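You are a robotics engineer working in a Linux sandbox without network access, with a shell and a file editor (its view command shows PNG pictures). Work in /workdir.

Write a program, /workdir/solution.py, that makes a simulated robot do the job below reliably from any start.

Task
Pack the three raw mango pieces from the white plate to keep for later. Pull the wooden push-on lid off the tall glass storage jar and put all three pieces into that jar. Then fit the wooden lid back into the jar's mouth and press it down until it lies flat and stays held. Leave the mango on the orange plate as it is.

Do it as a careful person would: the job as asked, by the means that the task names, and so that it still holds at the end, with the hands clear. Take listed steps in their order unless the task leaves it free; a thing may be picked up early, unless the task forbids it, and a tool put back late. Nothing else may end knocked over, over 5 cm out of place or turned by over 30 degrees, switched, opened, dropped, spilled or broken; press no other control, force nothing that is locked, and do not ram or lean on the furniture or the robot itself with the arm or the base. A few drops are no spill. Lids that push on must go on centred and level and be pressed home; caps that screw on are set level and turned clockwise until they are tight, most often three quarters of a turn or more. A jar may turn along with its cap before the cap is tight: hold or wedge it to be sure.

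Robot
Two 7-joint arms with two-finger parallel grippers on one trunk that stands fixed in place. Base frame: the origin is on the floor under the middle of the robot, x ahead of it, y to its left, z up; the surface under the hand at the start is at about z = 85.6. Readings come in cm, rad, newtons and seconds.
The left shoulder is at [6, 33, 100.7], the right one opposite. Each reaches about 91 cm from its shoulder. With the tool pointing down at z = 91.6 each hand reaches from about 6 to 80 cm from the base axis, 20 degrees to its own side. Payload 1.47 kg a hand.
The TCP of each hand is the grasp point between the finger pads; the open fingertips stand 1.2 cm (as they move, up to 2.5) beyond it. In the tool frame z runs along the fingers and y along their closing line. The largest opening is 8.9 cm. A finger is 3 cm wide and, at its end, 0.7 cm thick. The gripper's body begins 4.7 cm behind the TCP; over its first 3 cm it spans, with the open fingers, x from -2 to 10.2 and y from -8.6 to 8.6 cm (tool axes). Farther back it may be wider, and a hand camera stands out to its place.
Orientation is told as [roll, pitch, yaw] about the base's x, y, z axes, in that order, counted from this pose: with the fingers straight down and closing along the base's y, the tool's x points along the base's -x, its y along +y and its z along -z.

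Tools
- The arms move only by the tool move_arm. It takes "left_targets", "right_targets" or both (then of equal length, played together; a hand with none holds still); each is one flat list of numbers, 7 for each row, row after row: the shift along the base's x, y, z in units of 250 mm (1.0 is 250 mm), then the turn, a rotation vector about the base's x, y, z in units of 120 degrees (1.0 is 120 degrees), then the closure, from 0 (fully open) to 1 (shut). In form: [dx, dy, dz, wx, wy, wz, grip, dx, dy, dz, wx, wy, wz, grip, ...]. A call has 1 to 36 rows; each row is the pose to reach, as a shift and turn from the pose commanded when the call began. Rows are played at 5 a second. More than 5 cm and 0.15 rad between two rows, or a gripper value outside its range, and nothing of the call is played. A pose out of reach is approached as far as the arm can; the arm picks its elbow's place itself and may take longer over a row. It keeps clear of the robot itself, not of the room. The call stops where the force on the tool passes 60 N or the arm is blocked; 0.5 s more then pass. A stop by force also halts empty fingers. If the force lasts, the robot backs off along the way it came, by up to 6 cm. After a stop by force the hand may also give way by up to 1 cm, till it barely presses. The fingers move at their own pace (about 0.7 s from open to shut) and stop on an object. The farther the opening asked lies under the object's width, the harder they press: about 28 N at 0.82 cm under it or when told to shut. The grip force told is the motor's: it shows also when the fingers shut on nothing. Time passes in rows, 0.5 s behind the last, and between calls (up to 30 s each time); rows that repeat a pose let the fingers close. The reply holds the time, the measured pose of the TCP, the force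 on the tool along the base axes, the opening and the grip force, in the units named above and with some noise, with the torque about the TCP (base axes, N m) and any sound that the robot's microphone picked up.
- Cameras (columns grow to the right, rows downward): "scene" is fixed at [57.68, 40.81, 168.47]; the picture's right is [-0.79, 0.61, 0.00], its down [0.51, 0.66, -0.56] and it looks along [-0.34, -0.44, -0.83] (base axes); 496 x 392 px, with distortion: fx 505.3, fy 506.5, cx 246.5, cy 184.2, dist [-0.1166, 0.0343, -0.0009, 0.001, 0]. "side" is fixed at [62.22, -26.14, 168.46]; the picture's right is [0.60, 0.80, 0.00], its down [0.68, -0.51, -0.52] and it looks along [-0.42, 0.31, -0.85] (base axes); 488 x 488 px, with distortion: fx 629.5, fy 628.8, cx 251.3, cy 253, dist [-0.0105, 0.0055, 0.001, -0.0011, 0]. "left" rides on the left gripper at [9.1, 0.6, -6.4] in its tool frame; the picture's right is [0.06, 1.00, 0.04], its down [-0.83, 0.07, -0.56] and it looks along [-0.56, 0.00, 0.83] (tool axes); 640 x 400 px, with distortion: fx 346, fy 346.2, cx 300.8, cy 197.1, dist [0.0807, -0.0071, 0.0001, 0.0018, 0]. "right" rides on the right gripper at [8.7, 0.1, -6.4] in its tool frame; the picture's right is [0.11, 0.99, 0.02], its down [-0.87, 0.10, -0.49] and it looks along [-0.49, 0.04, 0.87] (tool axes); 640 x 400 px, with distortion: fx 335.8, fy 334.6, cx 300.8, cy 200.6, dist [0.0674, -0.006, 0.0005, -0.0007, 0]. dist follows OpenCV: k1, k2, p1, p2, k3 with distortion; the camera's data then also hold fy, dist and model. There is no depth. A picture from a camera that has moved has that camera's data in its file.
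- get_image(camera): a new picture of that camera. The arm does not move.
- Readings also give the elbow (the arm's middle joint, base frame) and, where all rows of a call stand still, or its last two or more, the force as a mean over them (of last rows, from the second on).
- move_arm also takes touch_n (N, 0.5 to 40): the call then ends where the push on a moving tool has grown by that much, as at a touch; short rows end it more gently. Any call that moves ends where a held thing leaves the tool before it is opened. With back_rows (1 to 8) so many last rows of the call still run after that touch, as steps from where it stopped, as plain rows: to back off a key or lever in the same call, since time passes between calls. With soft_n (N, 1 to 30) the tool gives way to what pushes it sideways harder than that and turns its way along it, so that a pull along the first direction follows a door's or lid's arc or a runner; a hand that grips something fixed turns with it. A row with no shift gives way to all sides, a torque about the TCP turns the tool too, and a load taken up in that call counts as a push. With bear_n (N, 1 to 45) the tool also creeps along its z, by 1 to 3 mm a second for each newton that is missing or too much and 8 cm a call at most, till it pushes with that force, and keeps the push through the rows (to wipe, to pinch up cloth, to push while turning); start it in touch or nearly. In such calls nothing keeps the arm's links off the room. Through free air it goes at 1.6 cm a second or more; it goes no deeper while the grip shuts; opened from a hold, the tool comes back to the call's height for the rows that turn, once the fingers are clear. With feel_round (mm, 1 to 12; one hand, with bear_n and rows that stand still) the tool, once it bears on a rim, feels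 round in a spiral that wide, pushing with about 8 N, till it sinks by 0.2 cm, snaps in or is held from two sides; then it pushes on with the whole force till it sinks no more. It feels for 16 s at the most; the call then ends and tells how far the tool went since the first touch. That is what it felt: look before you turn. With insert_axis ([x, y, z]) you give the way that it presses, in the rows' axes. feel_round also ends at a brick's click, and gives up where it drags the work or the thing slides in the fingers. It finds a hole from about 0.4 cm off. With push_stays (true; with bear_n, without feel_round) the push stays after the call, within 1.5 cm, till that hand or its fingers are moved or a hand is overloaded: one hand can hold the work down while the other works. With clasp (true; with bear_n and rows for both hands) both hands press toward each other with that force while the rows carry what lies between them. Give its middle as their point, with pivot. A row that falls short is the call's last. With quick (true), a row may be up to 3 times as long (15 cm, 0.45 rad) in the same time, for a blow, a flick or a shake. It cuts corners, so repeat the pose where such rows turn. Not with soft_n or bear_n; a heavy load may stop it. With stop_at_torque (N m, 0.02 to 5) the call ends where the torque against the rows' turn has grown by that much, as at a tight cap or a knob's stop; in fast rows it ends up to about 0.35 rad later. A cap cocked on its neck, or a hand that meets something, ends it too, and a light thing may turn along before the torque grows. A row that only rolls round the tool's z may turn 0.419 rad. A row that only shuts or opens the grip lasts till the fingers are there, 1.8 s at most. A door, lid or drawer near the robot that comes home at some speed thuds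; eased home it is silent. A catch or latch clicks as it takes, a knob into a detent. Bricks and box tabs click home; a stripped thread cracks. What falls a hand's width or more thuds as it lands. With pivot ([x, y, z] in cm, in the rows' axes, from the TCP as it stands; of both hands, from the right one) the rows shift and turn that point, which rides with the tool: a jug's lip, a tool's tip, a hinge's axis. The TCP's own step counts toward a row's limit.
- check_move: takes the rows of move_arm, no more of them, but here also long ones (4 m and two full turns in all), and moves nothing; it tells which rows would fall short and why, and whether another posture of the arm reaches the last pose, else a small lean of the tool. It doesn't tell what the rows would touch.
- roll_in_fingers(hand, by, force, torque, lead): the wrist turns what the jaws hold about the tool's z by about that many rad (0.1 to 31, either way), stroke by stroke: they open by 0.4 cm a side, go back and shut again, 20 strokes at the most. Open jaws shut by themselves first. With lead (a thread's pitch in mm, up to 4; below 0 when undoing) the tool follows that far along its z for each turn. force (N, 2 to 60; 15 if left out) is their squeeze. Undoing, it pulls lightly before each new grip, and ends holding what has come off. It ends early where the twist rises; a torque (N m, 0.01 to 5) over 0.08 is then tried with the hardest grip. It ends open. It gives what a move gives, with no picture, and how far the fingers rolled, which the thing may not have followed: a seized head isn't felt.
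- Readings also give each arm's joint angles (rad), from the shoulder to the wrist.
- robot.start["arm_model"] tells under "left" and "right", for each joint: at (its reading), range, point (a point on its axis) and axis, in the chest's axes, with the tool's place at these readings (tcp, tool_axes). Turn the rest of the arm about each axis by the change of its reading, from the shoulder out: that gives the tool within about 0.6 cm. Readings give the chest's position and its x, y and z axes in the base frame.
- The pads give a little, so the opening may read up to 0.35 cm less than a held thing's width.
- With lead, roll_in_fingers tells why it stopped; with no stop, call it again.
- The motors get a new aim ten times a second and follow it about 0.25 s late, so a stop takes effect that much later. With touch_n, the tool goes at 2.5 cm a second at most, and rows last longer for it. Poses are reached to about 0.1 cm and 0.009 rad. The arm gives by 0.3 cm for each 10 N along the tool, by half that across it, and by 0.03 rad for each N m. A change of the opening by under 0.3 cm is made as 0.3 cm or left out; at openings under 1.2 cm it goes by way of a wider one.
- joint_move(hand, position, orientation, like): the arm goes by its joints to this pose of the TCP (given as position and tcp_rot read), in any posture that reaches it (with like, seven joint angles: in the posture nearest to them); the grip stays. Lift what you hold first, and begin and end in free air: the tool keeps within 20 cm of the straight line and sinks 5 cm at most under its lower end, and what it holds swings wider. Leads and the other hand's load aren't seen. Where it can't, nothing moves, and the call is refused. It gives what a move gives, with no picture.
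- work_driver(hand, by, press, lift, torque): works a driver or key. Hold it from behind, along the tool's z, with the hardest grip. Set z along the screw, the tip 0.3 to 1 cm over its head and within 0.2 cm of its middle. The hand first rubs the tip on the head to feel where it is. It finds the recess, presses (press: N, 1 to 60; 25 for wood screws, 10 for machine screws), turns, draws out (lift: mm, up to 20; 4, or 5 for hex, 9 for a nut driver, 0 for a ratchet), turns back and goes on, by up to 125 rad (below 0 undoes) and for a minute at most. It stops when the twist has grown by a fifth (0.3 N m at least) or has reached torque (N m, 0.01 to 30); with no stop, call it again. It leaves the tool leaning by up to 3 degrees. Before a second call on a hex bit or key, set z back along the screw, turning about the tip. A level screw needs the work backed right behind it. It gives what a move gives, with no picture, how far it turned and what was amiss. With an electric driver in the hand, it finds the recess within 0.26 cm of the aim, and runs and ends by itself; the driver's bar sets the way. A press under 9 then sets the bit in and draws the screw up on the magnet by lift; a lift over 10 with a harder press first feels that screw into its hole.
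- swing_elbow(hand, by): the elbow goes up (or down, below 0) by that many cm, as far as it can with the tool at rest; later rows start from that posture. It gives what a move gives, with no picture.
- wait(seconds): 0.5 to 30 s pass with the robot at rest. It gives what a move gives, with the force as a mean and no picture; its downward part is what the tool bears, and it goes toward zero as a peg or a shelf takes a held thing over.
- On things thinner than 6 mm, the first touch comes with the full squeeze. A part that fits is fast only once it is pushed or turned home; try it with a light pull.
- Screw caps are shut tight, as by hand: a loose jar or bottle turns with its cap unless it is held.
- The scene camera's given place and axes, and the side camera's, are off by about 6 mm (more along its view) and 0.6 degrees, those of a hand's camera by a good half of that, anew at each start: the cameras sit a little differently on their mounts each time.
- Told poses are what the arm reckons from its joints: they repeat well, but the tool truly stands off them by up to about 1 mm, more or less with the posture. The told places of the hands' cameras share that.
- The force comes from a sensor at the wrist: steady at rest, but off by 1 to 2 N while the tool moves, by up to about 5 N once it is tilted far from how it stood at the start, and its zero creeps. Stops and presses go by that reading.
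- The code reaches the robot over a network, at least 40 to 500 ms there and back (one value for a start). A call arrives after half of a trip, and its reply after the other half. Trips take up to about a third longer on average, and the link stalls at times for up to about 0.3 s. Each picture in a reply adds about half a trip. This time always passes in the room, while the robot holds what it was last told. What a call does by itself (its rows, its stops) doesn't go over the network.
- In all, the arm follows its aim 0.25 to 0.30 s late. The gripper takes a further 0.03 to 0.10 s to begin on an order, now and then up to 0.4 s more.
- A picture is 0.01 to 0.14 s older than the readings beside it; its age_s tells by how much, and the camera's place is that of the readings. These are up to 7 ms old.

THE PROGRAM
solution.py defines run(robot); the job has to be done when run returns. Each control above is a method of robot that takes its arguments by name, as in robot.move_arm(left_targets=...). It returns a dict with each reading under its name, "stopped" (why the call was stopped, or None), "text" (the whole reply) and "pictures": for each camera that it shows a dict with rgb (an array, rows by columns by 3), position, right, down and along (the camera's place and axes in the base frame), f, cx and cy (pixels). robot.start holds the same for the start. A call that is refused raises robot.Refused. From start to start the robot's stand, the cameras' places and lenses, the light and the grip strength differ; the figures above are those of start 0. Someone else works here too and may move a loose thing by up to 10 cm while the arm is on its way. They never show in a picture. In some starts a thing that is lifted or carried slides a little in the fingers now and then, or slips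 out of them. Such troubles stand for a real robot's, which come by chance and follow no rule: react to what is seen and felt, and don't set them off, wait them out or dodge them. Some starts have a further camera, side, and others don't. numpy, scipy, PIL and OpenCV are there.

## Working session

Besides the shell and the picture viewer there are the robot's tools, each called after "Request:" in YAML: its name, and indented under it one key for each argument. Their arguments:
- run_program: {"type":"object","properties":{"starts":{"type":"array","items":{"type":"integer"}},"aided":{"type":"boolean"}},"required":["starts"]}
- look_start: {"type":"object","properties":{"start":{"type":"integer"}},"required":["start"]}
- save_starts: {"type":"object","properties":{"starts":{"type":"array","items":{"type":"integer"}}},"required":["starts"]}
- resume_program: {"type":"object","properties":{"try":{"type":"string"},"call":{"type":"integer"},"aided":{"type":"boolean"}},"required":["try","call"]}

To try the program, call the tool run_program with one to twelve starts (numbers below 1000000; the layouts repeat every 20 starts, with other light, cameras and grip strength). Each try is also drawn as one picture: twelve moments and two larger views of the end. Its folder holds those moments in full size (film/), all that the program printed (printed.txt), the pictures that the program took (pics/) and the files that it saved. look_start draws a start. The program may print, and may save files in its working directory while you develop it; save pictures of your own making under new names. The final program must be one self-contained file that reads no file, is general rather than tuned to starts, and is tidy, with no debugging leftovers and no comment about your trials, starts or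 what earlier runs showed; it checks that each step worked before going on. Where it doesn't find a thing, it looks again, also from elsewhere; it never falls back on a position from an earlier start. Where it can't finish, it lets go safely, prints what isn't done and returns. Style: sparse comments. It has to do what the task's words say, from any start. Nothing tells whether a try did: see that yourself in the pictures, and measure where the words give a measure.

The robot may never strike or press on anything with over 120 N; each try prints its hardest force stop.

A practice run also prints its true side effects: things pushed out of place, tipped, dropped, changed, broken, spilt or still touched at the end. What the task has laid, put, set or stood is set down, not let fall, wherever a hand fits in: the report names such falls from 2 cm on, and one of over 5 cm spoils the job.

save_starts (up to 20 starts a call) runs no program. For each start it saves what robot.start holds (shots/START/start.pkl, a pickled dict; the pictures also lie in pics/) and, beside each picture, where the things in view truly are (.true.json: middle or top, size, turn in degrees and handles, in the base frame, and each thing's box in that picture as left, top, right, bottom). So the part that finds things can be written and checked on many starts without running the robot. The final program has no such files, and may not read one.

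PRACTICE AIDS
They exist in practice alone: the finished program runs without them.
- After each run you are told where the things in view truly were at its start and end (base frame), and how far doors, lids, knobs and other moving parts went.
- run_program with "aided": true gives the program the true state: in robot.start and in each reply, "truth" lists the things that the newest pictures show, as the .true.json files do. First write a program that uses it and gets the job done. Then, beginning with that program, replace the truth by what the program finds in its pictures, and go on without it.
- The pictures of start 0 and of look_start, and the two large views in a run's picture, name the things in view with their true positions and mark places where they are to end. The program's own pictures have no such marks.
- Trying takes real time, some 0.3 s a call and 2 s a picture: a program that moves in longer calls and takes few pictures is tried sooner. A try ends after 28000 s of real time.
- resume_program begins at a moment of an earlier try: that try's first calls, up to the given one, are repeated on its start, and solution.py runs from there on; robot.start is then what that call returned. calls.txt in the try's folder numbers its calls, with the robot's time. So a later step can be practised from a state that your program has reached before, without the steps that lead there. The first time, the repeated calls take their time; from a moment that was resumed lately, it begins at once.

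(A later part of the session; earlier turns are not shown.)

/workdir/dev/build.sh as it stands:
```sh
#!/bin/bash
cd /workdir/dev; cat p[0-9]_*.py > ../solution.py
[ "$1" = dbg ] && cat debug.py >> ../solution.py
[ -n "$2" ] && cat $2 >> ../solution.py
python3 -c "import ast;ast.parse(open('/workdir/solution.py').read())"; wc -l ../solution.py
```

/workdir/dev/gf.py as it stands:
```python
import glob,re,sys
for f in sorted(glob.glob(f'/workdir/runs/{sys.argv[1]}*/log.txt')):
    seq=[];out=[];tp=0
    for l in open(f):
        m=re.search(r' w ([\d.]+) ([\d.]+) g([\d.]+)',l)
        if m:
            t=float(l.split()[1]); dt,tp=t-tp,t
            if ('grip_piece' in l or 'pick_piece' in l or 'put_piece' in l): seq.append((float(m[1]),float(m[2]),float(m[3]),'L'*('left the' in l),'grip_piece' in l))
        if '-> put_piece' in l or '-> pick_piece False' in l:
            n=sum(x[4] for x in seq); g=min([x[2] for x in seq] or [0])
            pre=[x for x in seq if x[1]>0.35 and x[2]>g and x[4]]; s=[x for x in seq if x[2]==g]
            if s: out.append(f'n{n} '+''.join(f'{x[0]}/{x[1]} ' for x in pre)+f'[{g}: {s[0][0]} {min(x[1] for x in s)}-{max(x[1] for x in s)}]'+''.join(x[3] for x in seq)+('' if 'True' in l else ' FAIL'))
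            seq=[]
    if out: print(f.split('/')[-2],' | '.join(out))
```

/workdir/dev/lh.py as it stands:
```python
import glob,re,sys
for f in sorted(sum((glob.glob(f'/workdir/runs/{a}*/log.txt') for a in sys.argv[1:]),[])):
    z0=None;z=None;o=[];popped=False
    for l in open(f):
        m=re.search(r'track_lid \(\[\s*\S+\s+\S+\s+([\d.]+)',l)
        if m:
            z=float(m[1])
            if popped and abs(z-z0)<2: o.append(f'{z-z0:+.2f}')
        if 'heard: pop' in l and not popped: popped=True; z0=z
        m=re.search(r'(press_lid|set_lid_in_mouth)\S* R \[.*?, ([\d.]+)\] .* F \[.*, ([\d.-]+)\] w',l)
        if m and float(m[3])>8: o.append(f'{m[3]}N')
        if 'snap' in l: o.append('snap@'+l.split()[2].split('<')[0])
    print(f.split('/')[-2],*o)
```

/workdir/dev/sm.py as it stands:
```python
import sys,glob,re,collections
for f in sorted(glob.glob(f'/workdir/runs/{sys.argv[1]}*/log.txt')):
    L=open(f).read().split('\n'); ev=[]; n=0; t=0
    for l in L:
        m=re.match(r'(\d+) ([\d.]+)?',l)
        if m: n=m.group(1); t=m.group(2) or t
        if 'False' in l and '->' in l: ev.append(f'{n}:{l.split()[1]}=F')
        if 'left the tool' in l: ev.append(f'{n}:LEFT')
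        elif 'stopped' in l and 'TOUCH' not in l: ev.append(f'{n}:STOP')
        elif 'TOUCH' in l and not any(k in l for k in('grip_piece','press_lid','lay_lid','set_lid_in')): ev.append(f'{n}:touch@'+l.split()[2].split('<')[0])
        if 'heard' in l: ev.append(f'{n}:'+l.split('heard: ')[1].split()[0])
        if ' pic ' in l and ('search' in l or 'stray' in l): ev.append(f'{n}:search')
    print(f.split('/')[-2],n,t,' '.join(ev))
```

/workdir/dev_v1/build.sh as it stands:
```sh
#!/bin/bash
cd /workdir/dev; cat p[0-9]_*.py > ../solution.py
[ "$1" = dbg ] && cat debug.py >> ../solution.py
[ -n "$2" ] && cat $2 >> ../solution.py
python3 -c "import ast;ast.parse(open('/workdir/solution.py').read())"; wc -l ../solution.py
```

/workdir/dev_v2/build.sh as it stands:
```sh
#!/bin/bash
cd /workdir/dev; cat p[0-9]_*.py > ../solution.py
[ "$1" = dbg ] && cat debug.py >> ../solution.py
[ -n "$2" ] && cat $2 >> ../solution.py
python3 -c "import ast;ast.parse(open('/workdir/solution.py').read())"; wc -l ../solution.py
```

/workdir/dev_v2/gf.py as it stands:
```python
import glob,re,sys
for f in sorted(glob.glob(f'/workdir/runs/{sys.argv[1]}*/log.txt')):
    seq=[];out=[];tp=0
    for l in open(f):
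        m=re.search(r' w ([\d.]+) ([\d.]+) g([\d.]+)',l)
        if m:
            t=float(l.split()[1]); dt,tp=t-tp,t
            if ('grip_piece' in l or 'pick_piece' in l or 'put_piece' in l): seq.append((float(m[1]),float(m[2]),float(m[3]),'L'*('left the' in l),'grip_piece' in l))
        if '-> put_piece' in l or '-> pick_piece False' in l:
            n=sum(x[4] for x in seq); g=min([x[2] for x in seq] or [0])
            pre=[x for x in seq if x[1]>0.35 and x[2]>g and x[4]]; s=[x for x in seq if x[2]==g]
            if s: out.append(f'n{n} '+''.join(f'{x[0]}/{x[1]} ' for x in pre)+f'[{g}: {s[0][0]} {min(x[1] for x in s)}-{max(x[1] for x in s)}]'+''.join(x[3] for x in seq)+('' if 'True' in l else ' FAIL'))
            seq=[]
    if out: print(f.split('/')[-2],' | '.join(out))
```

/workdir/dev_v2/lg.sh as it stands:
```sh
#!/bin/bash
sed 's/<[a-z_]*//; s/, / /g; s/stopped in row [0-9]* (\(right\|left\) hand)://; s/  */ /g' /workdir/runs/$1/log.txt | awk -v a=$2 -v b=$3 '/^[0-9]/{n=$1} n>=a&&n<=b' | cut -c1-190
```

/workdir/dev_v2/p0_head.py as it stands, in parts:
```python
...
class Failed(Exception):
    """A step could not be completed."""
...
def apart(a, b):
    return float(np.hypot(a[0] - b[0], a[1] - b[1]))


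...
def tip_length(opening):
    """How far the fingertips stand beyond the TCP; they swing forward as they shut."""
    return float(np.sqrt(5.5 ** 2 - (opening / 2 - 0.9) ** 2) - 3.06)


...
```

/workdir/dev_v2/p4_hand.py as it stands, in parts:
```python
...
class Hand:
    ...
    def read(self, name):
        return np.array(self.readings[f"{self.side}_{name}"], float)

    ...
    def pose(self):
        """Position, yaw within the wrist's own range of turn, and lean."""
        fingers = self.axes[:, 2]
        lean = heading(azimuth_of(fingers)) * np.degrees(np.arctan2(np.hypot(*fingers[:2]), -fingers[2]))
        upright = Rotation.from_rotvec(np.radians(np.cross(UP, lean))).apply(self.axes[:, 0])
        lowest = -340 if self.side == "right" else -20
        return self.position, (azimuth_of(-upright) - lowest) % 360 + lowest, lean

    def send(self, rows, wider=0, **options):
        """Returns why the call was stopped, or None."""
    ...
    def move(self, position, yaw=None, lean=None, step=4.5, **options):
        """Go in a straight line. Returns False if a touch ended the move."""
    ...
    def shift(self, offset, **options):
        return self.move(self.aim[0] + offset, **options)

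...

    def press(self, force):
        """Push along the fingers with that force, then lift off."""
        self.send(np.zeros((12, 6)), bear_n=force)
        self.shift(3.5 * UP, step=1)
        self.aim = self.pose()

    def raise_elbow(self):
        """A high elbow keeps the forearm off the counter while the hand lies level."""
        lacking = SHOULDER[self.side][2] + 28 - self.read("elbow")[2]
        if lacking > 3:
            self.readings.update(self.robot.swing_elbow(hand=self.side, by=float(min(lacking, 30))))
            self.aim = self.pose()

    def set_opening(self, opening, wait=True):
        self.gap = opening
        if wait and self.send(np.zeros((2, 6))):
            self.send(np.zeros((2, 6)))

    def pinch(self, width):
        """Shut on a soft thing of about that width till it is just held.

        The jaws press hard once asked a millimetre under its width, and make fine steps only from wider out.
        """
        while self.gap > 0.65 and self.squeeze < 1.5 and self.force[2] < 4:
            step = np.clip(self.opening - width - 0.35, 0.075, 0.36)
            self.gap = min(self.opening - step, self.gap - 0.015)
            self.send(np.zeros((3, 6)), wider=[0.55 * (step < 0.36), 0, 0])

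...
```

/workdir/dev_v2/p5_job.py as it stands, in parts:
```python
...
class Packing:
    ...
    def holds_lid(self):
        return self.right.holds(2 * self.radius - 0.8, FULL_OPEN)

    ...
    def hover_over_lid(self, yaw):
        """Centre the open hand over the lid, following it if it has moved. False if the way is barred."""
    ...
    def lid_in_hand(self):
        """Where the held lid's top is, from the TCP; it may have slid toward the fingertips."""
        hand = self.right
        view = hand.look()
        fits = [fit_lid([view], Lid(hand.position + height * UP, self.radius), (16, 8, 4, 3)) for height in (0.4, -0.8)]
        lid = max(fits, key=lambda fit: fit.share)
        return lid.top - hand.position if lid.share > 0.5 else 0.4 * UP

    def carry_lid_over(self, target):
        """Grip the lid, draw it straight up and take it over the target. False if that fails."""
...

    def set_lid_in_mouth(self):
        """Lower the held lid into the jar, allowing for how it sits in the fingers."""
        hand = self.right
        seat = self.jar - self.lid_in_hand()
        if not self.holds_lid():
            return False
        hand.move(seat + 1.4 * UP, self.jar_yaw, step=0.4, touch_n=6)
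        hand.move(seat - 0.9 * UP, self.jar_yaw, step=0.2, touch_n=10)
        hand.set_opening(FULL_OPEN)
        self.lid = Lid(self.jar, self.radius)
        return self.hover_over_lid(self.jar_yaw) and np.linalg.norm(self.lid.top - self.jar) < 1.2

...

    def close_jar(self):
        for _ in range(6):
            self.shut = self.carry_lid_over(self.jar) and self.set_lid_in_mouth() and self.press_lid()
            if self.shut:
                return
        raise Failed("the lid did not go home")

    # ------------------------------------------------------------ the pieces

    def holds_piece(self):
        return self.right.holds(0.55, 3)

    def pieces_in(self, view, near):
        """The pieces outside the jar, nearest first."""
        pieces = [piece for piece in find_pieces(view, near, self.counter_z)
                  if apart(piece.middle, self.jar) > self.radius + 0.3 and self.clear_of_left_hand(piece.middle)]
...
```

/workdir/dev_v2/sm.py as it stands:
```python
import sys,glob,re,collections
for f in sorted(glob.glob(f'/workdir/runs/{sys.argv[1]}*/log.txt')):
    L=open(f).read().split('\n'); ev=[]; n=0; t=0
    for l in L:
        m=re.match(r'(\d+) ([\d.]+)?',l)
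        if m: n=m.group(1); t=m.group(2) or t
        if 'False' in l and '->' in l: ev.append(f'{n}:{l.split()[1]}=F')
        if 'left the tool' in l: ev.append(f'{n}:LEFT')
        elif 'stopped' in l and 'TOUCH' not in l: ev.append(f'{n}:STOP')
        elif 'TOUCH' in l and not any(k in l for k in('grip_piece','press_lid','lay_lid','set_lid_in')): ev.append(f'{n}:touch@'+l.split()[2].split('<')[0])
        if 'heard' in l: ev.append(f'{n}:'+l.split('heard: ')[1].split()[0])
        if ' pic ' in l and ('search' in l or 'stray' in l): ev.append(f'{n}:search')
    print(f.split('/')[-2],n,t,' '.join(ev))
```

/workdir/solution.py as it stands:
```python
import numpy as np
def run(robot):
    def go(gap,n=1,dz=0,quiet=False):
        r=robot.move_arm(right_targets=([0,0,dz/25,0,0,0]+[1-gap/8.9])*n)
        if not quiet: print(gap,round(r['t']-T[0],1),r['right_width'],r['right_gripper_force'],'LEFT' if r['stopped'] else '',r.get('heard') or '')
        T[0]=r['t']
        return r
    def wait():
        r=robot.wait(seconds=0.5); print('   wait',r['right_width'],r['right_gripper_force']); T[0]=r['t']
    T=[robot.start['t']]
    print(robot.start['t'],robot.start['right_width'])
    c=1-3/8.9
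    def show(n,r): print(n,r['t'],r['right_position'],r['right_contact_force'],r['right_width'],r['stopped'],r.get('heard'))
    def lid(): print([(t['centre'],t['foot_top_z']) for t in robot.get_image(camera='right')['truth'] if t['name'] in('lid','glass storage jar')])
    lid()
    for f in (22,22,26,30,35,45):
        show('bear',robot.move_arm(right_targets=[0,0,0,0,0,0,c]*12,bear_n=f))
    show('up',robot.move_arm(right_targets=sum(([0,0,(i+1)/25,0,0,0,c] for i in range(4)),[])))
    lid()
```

```bash
cd /workdir/dev; python3 - <<'EOF'
s=open('p4_hand.py').read()
a=s.index('    def press(self'); b=s.index('    def raise_elbow')
s=s[:a]+'''    def press_till_snap(self):
        """Push along the fingers ever harder, without letting up until well after a snap; then lift off."""
        self.send(np.zeros((8, 6)), bear_n=5)
        for force in (18, 26, 34, 41, 45):
            snapped = self.last_sound == "snap"
            self.send(np.zeros((10, 6)), bear_n=force)
            if snapped:
                break
        self.shift(4 * UP, step=1)
        self.aim = self.pose()

'''+s[b:]
s=s.replace('''        while self.gap > 0.65 and self.squeeze < 1.5 and self.force[2] < 4:
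''','''        while self.gap > 0.65 and self.force[2] < 4:
            if self.squeeze > (1.3 if self.opening - self.gap > 0.05 else 2.2):
                return
''')
open('p4_hand.py','w').write(s)
s=open('p5_job.py').read()
a=s.index('    def set_lid_in_mouth'); b=s.index('    # ------------------------------------------------------------ the pieces')
s=s[:a]+'''    def set_lid_in_mouth(self, push):
        """Lower the held lid into the jar, allowing for how it sits in the fingers."""
        hand = self.right
        seat = self.jar - self.lid_in_hand()
        if not self.holds_lid():
            return False
        hand.move(seat + 1.4 * UP, self.jar_yaw, step=0.4, touch_n=6)
        hand.move(seat - 0.9 * UP, self.jar_yaw, step=0.15, touch_n=push)
        hand.set_opening(FULL_OPEN)
        self.lid = Lid(self.jar, self.radius)
        return self.hover_over_lid(self.jar_yaw) and np.linalg.norm(self.lid.top - self.jar) < 1.2

    def press_lid(self, allowed):
        """Press on the lid's middle, then see that it lies flat and at most that much higher than it first did."""
        hand = self.right
        hand.set_opening(3, wait=False)
        hand.move(self.jar + LID_HOVER * UP, self.jar_yaw)
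        hand.move(at(self.jar, self.lid.top[2] + tip_length(3) + 0.4), self.jar_yaw, step=0.4, touch_n=3)
        hand.press_till_snap()
        self.lid = Lid(self.jar, self.radius)
        if not self.hover_over_lid(self.jar_yaw) or self.lid.lean.any() or apart(self.lid.top, self.jar) > 0.7:
            return False
        return self.lid.top[2] - self.jar[2] < (allowed if hand.last_sound == "snap" else 0.04)

    def close_jar(self):
        """A lid that catches before it is quite down is drawn out and fitted again, with another push."""
        for push, allowed in ((6, 0.08), (13, 0.08), (4, 0.2), (10, 0.2), (6, 0.35), (13, 0.35)):
            self.shut = self.carry_lid_over(self.jar) and self.set_lid_in_mouth(push) and self.press_lid(allowed)
            if self.shut:
                return
        raise Failed("the lid did not go home")

'''+s[b:]
open('p5_job.py','w').write(s)
EOF
cat > /tmp/x.py <<'EOF'

_pl=Packing.press_lid
def _once(self,allowed):
    first=not hasattr(self,'_x'); self._x=1
    return _pl(self,-1 if first else allowed)
Packing.press_lid=_once
EOF
./build.sh dbg /tmp/x.py
```

```text
1215 ../solution.py
```

Request:
run_program:
  starts: [53,58,39]
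  aided: true

```text
start 53: the program ran to its end; ended at 285 s after 165 calls; force stops 0; side effects: none; picture: runs/036_start53/film.png
truly, at the start (base frame, cm): glass storage jar middle [35.2, -3.4, 92.6], turned -81.0 degrees; raw mango piece middle [32.5, -21.9, 88.2], turned -111.0 degrees; raw mango piece middle [32.8, -29.6, 88.0], turned -111.0 degrees; raw mango piece middle [26.6, -26.2, 88.0], turned -111.0 degrees; lid middle [35.2, -3.4, 98.6], turned -81.0 degrees; raw mango piece middle [51.6, 7.2, 88.7], turned 85.0 degrees; raw mango piece middle [50.7, 6.2, 87.9], turned -80.0 degrees; raw mango piece middle [50.8, 8.2, 88.0], turned 104.0 degrees; raw mango piece middle [52.5, 5.0, 88.7], turned 101.0 degrees; raw mango piece middle [51.8, 3.5, 87.9], turned -131.0 degrees; raw mango piece middle [53.0, 2.9, 88.5], turned -161.0 degrees; raw mango piece middle [51.8, 6.5, 87.8], turned -76.0 degrees; raw mango piece middle [51.4, 10.2, 87.8], turned 55.0 degrees; raw mango piece middle [52.1, 7.9, 87.8], turned 170.0 degrees; raw mango piece middle [53.0, 8.6, 88.5], turned -25.0 degrees; raw mango piece middle [52.8, 5.3, 87.7], turned -133.0 degrees
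truly, at the end (base frame, cm): glass storage jar middle [35.3, -3.2, 92.6], turned -84.0 degrees; raw mango piece middle [36.5, -4.4, 88.1], turned -73.0 degrees; raw mango piece middle [33.1, -1.8, 87.8], turned -26.0 degrees; raw mango piece middle [34.6, -2.9, 88.1], turned -46.0 degrees; lid middle [35.3, -3.2, 98.6], turned -80.0 degrees; side plate middle [31.1, -25.7, 87.9], turned -111.0 degrees; raw mango piece middle [51.6, 7.2, 88.7], turned 85.0 degrees; raw mango piece middle [50.7, 6.2, 87.9], turned -80.0 degrees; raw mango piece middle [50.8, 8.2, 88.0], turned 104.0 degrees; raw mango piece middle [52.5, 5.0, 88.7], turned 101.0 degrees; raw mango piece middle [51.4, 10.2, 87.8], turned 55.0 degrees; raw mango piece middle [51.8, 6.5, 87.8], turned -76.0 degrees; raw mango piece middle [51.8, 3.5, 87.9], turned -131.0 degrees; raw mango piece middle [52.1, 7.9, 87.8], turned 170.0 degrees; raw mango piece middle [53.0, 8.6, 88.5], turned -25.0 degrees; raw mango piece middle [53.0, 2.9, 88.5], turned -161.0 degrees
The mango is packed and the lid is home.

start 58: the program ran to its end; ended at 340 s after 169 calls; force stops 0; side effects: none; picture: runs/036_start58/film.png
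truly, at the start (base frame, cm): glass storage jar middle [39.5, 4.8, 91.4], turned -89.0 degrees; raw mango piece middle [39.4, -15.4, 87.0], turned -96.0 degrees; raw mango piece middle [41.5, -22.8, 86.9], turned -96.0 degrees; raw mango piece middle [34.7, -20.9, 86.9], turned -96.0 degrees; lid middle [39.5, 4.8, 97.4], turned -89.0 degrees; side plate middle [38.9, -19.4, 86.7], turned -96.0 degrees; pickle jar lid middle [61.0, -22.4, 95.2], turned -117.0 degrees
truly, at the end (base frame, cm): glass storage jar middle [39.5, 4.8, 91.4], turned -86.0 degrees; raw mango piece middle [40.2, 4.4, 86.9], turned -95.0 degrees; raw mango piece middle [37.5, 6.7, 86.7], turned 127.0 degrees; raw mango piece middle [36.8, 4.4, 86.7], turned 21.0 degrees; lid middle [39.5, 4.8, 97.4], turned -90.0 degrees; side plate middle [38.9, -19.4, 86.7], turned -96.0 degrees; raw mango piece middle [55.6, 17.6, 87.5], turned 92.0 degrees; raw mango piece middle [54.8, 16.5, 86.7], turned -73.0 degrees; raw mango piece middle [54.7, 18.5, 86.8], turned 111.0 degrees; raw mango piece middle [56.8, 15.5, 87.5], turned 108.0 degrees; raw mango piece middle [55.0, 20.6, 86.7], turned 62.0 degrees; raw mango piece middle [55.9, 16.9, 86.6], turned -69.0 degrees; raw mango piece middle [56.2, 14.0, 86.7], turned -124.0 degrees; raw mango piece middle [56.0, 18.4, 86.7], turned 177.0 degrees; raw mango piece middle [56.8, 19.1, 87.3], turned -18.0 degrees; raw mango piece middle [57.6, 13.5, 87.3], turned -154.0 degrees
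The mango is packed and the lid is home.

start 39: the program ran to its end; ended at 270 s after 161 calls; force stops 0; side effects: none; picture: runs/036_start39/film.png
truly, at the start (base frame, cm): glass storage jar middle [40.4, 7.5, 92.5], turned -73.0 degrees; raw mango piece middle [38.4, -9.5, 88.1], turned -97.0 degrees; raw mango piece middle [40.5, -16.9, 87.9], turned -97.0 degrees; raw mango piece middle [33.7, -15.0, 88.0], turned -97.0 degrees; lid middle [40.4, 7.5, 98.5], turned -73.0 degrees; side plate middle [37.9, -13.5, 87.8], turned -97.0 degrees; pickle jar lid middle [59.2, -19.3, 96.3], turned -99.0 degrees; pickle jar middle [59.2, -19.3, 91.7], turned -99.0 degrees; teaspoon middle [59.8, -11.0, 87.5], turned 4.0 degrees; mixing spoon middle [60.0, -1.9, 87.7], turned -8.0 degrees
truly, at the end (base frame, cm): glass storage jar middle [40.4, 7.6, 92.5], turned -73.0 degrees; raw mango piece middle [41.9, 7.4, 87.8], turned -77.0 degrees; raw mango piece middle [40.1, 7.5, 87.8], turned -166.0 degrees; raw mango piece middle [43.4, 8.5, 88.0], turned 172.0 degrees; lid middle [40.4, 7.6, 98.5], turned -65.0 degrees; side plate middle [37.9, -13.5, 87.8], turned -97.0 degrees; raw mango piece middle [55.4, 20.2, 88.6], turned 92.0 degrees; raw mango piece middle [54.5, 19.2, 87.8], turned -73.0 degrees; raw mango piece middle [54.4, 21.1, 87.9], turned 111.0 degrees; raw mango piece middle [56.5, 18.1, 88.6], turned 108.0 degrees; raw mango piece middle [54.7, 23.2, 87.7], turned 62.0 degrees; raw mango piece middle [55.6, 19.6, 87.7], turned -69.0 degrees; raw mango piece middle [56.0, 16.6, 87.8], turned -123.0 degrees; raw mango piece middle [55.7, 21.0, 87.7], turned 177.0 degrees; raw mango piece middle [56.5, 21.8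, 88.4], turned -18.0 degrees; raw mango piece middle [57.3, 16.2, 88.4], turned -154.0 degrees
truly, parts that move: kitchen scale tare button slides from 0 (shut) to 2 (open) mm: -0 at the start, -0 to -0 on the way, -0 at the end
The mango is packed and the lid is home.
```

```bash
cd /workdir/dev; python3 lh.py 036; python3 sm.py 036; python3 gf.py 036; ./lg.sh 036_start39 124 161 | cut -c1-130
```

```text
036_start39 +0.16 16.7N snap@press_lid 26.3N +0.03 +0.03 +0.15 20.3N snap@press_lid 25.1N +0.05
036_start53 +0.10 18.2N 26.3N 32.9N snap@press_lid -0.02 -0.03 +0.09 18.3N 26.1N snap@press_lid 33.8N -0.04
036_start58 +0.15 18.3N 27.0N snap@press_lid 34.7N -0.02 -0.03 +0.11 16.4N 27.0N snap@press_lid 34.1N -0.02
036_start39 161 270.2 27:pop 132:snap 136:press_lid=F 141:pop 153:snap
036_start53 165 284.9 26:pop 135:snap 136:LEFT 139:press_lid=F 144:pop 157:snap
036_start58 169 339.3 25:pop 137:snap 139:LEFT 142:press_lid=F 147:pop 160:snap 162:LEFT
036_start39 n14 1.04/1.2 [0.97: 1.04 3.9-4.4] | n11 1.2/0.9 [1.13: 1.2 1.2-2.3] | n9 1.24/0.5 [1.17: 1.24 2.5-2.8]
036_start53 n16 1.04/0.8 1.04/0.5 [0.95: 1.04 2.5-3.4] | n11 1.21/0.4 [1.13: 1.21 1.7-2.4] | n9 1.24/0.6 [1.17: 1.24 1.5-2.4]
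036_start58 n16 1.04/1.2 [0.95: 1.04 2.2-2.9] | n11 1.18/0.7 [1.11: 1.18 1.0-2.1] | n11 1.26/1.2 [1.17: 1.26 1.5-2.2]
124 210.0 set_lid_in_mouth R [40.32 7.51 100.58] [ 0 0 103] F [-0.4 -0.1 -0.1] w 8.36 27.9 g0.00 e 128.29 
125 212.9 set_lid_in_mouth R [40.35 7.41 99.53] [ 0 0 103] F [-0.2 -0.5 0.5] w 8.36 28.2 g0.00 e 128.3 TOUCH
126 214.5 set_lid_in_mouth R [40.35 7.41 99.53] [ 0 0 103] F [-0.2 -0.1 0.0] w 8.88 0.0 g8.90 e 128.3 
127 217.2 over_lid R [40.35 7.56 104.21] [ 0 0 103] F [-0.1 -0.2 -0.1] w 8.88 0.0 g8.90 e 128.4 
128 pic right hover_over_lid
 TRUE raw mango piece [39.8 7.2 87.8] top 88.5 yaw -168.0 tilt 90
 TRUE lid [40.3 7.6 98.6] top 99.9 yaw -67.0 tilt 0
 -> track_lid ([40.32 7.65 99.86] 4.24 [0. 0. 0.] 0.95)
 -> hover_over_lid True
 -> set_lid_in_mouth True
129 218.8 press_lid R [40.34 7.57 104.23] [ 0 0 103] F [-0.2 -0.2 -0.1] w 3.0 0.1 g3.00 e 128.4 
130 220.2 press_lid R [40.33 7.57 102.66] [ 0 0 103] F [-0.3 -0.2 0.2] w 3.0 0.1 g3.00 e 128.32 
131 222.4 press_lid R [40.37 7.59 102.26] [ 0 0 103] F [-1.5 -1.1 5.6] w 3.0 0.1 g3.00 e 128.4 
132 225.0 press_lid R [40.35 7.73 102.16] [ 0 0 103] F [-2.5 -2.8 16.7] w 3.08 2.3 g3.00 e 128.3 heard: snap
133 227.6 press_lid R [40.3 7.77 102.18] [ 0 0 103] F [-5.9 -2.3 26.3] w 2.72 8.1 g3.00 e 128.3 
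134 229.2 press_lid R [40.42 7.55 104.59] [ 0 0 103] F [-0.1 0.1 -0.2] w 3.0 0.0 g3.00 e 128.38 
135 230.6 over_lid R [40.31 7.58 104.13] [ 0 0 103] F [-0.1 -0.2 0.2] w 8.88 0.0 g8.90 e 128.38 
136 pic right hover_over_lid
 -> track_lid ([40.32 7.65 99.73] 4.24 [0. 0. 0.] 0.92)
 -> hover_over_lid True
 -> press_lid False
137 231.6 over_lid R [40.23 7.68 104.16] [ 0 0 103] F [-0.2 -0.4 0.0] w 8.88 0.1 g8.90 e 128.29 
138 pic right hover_over_lid
 -> track_lid ([40.32 7.7 99.73] 4.24 [0. 0. 0.] 0.92)
 -> hover_over_lid True
139 233.6 over_lid R [40.3 7.73 101.56] [ 0 0 103] F [-0.2 -0.1 0.3] w 8.88 0.0 g8.90 e 128.28 
140 235.8 over_lid R [40.29 7.67 99.32] [ 0 0 103] F [-0.2 0.0 0.1] w 8.88 0.0 g8.90 e 128.19 
141 237.0 grip_lid R [40.27 7.79 99.51] [ 0 0 103] F [0.2 0.2 1.9] w 8.36 25.5 g0.00 e 128.19 heard: pop
142 239.2 carry_lid_over R [40.26 7.73 102.86] [ 0 0 103] F [0.0 -0.1 -0.5] w 8.36 26.3 g0.00 e 128.29 
143 240.0 carry_lid_over R [40.31 7.6 102.79] [ 0 0 103] F [-0.2 -0.2 -0.5] w 8.36 26.5 g0.00 e 128.41 
 -> carry_lid_over True
144 pic right lid_in_hand
 TRUE lid [40.4 7.4 101.9] top 103.2 yaw -67.0 tilt 0
 -> lid_in_hand [ 0.03 -0.12 0.32]
145 242.0 set_lid_in_mouth R [40.23 7.74 100.69] [ 0 0 103] F [-0.1 -0.1 -0.1] w 8.36 26.3 g0.00 e 128.31 
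146 245.8 set_lid_in_mouth R [40.27 7.77 99.53] [ 0 0 103] F [0.0 0.0 2.0] w 8.36 26.5 g0.00 e 128.18 TOUCH
147 247.2 set_lid_in_mouth R [40.26 7.7 99.45] [ 0 0 103] F [-0.3 -0.1 -0.1] w 8.88 0.0 g8.90 e 128.18 
148 249.8 over_lid R [40.31 7.49 104.15] [ 0 0 103] F [-0.3 -0.2 -0.4] w 8.88 0.0 g8.90 e 128.4 
149 pic right hover_over_lid
 TRUE raw mango piece [39.9 7.5 87.8] top 88.5 yaw -167.0 tilt 90
 TRUE lid [40.3 7.6 98.6] top 99.9 yaw -67.0 tilt 0
 -> track_lid ([40.33 7.61 99.85] 4.24 [0. 0. 0.] 0.97)
 -> hover_over_lid True
 -> set_lid_in_mouth True
150 251.4 press_lid R [40.32 7.49 104.13] [ 0 0 103] F [-0.3 -0.1 -0.3] w 3.0 0.0 g3.00 e 128.4 
151 252.8 press_lid R [40.4 7.42 102.61] [ 0 0 103] F [-0.2 -0.2 0.2] w 3.0 0.1 g3.00 e 128.39 
152 255.1 press_lid R [40.41 7.52 102.23] [ 0 0 103] F [-0.7 -0.7 5.2] w 3.0 0.0 g3.00 e 128.39 
153 257.6 press_lid R [40.37 7.58 102.15] [ 0 0 103] F [-3.2 -5.0 20.3] w 3.04 2.0 g3.00 e 128.39 heard: snap
154 260.2 press_lid R [40.35 7.63 102.16] [ 0 0 103] F [-3.3 -2.5 25.1] w 2.8 4.7 g3.00 e 128.39 
155 261.9 press_lid R [40.33 7.53 104.46] [ 0 0 103] F [-0.1 -0.2 -0.1] w 2.96 0.0 g3.00 e 128.39 
156 263.2 over_lid R [40.35 7.52 104.16] [ 0 0 103] F [-0.2 -0.3 0.1] w 8.88 0.1 g8.90 e 128.39 
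157 pic right hover_over_lid
 -> track_lid ([40.35 7.71 99.75] 4.24 [0. 0. 0.] 0.95)
 -> hover_over_lid True
 -> press_lid True
158 265.6 withdraw_right R [33.12 -6.79 107.18] [ 0 0 103] F [-0.1 -0.1 -0.1] w 8.88 0.0 g8.90 e 129.58 
159 266.8 release_jar L [40.21 7.99 94.19] [-155 90 -52] F [-0.3 0.1 0.3] w 8.88 0.0 g8.90 e 129.89 j [0.396 0.019 -0.337 2.731 1.
160 268.8 release_jar L [38.06 17.29 94.2] [-155 90 -52] F [-0.5 -0.1 0.1] w 8.88 0.1 g8.90 e 130.1 j [0.199 -0.012 -0.513 2.768 1
161 270.2 withdraw_left L [38.07 17.29 108.71] [-6 90 97] F [-0.1 0.1 -0.1] w 8.88 0.0 g8.90 e 128.1 j [0.148 -0.56 -0.407 2.759 1
The mango is packed and the lid is home.
```

```bash
cd /workdir/dev; ./build.sh dbg
```

```text
1209 ../solution.py
```

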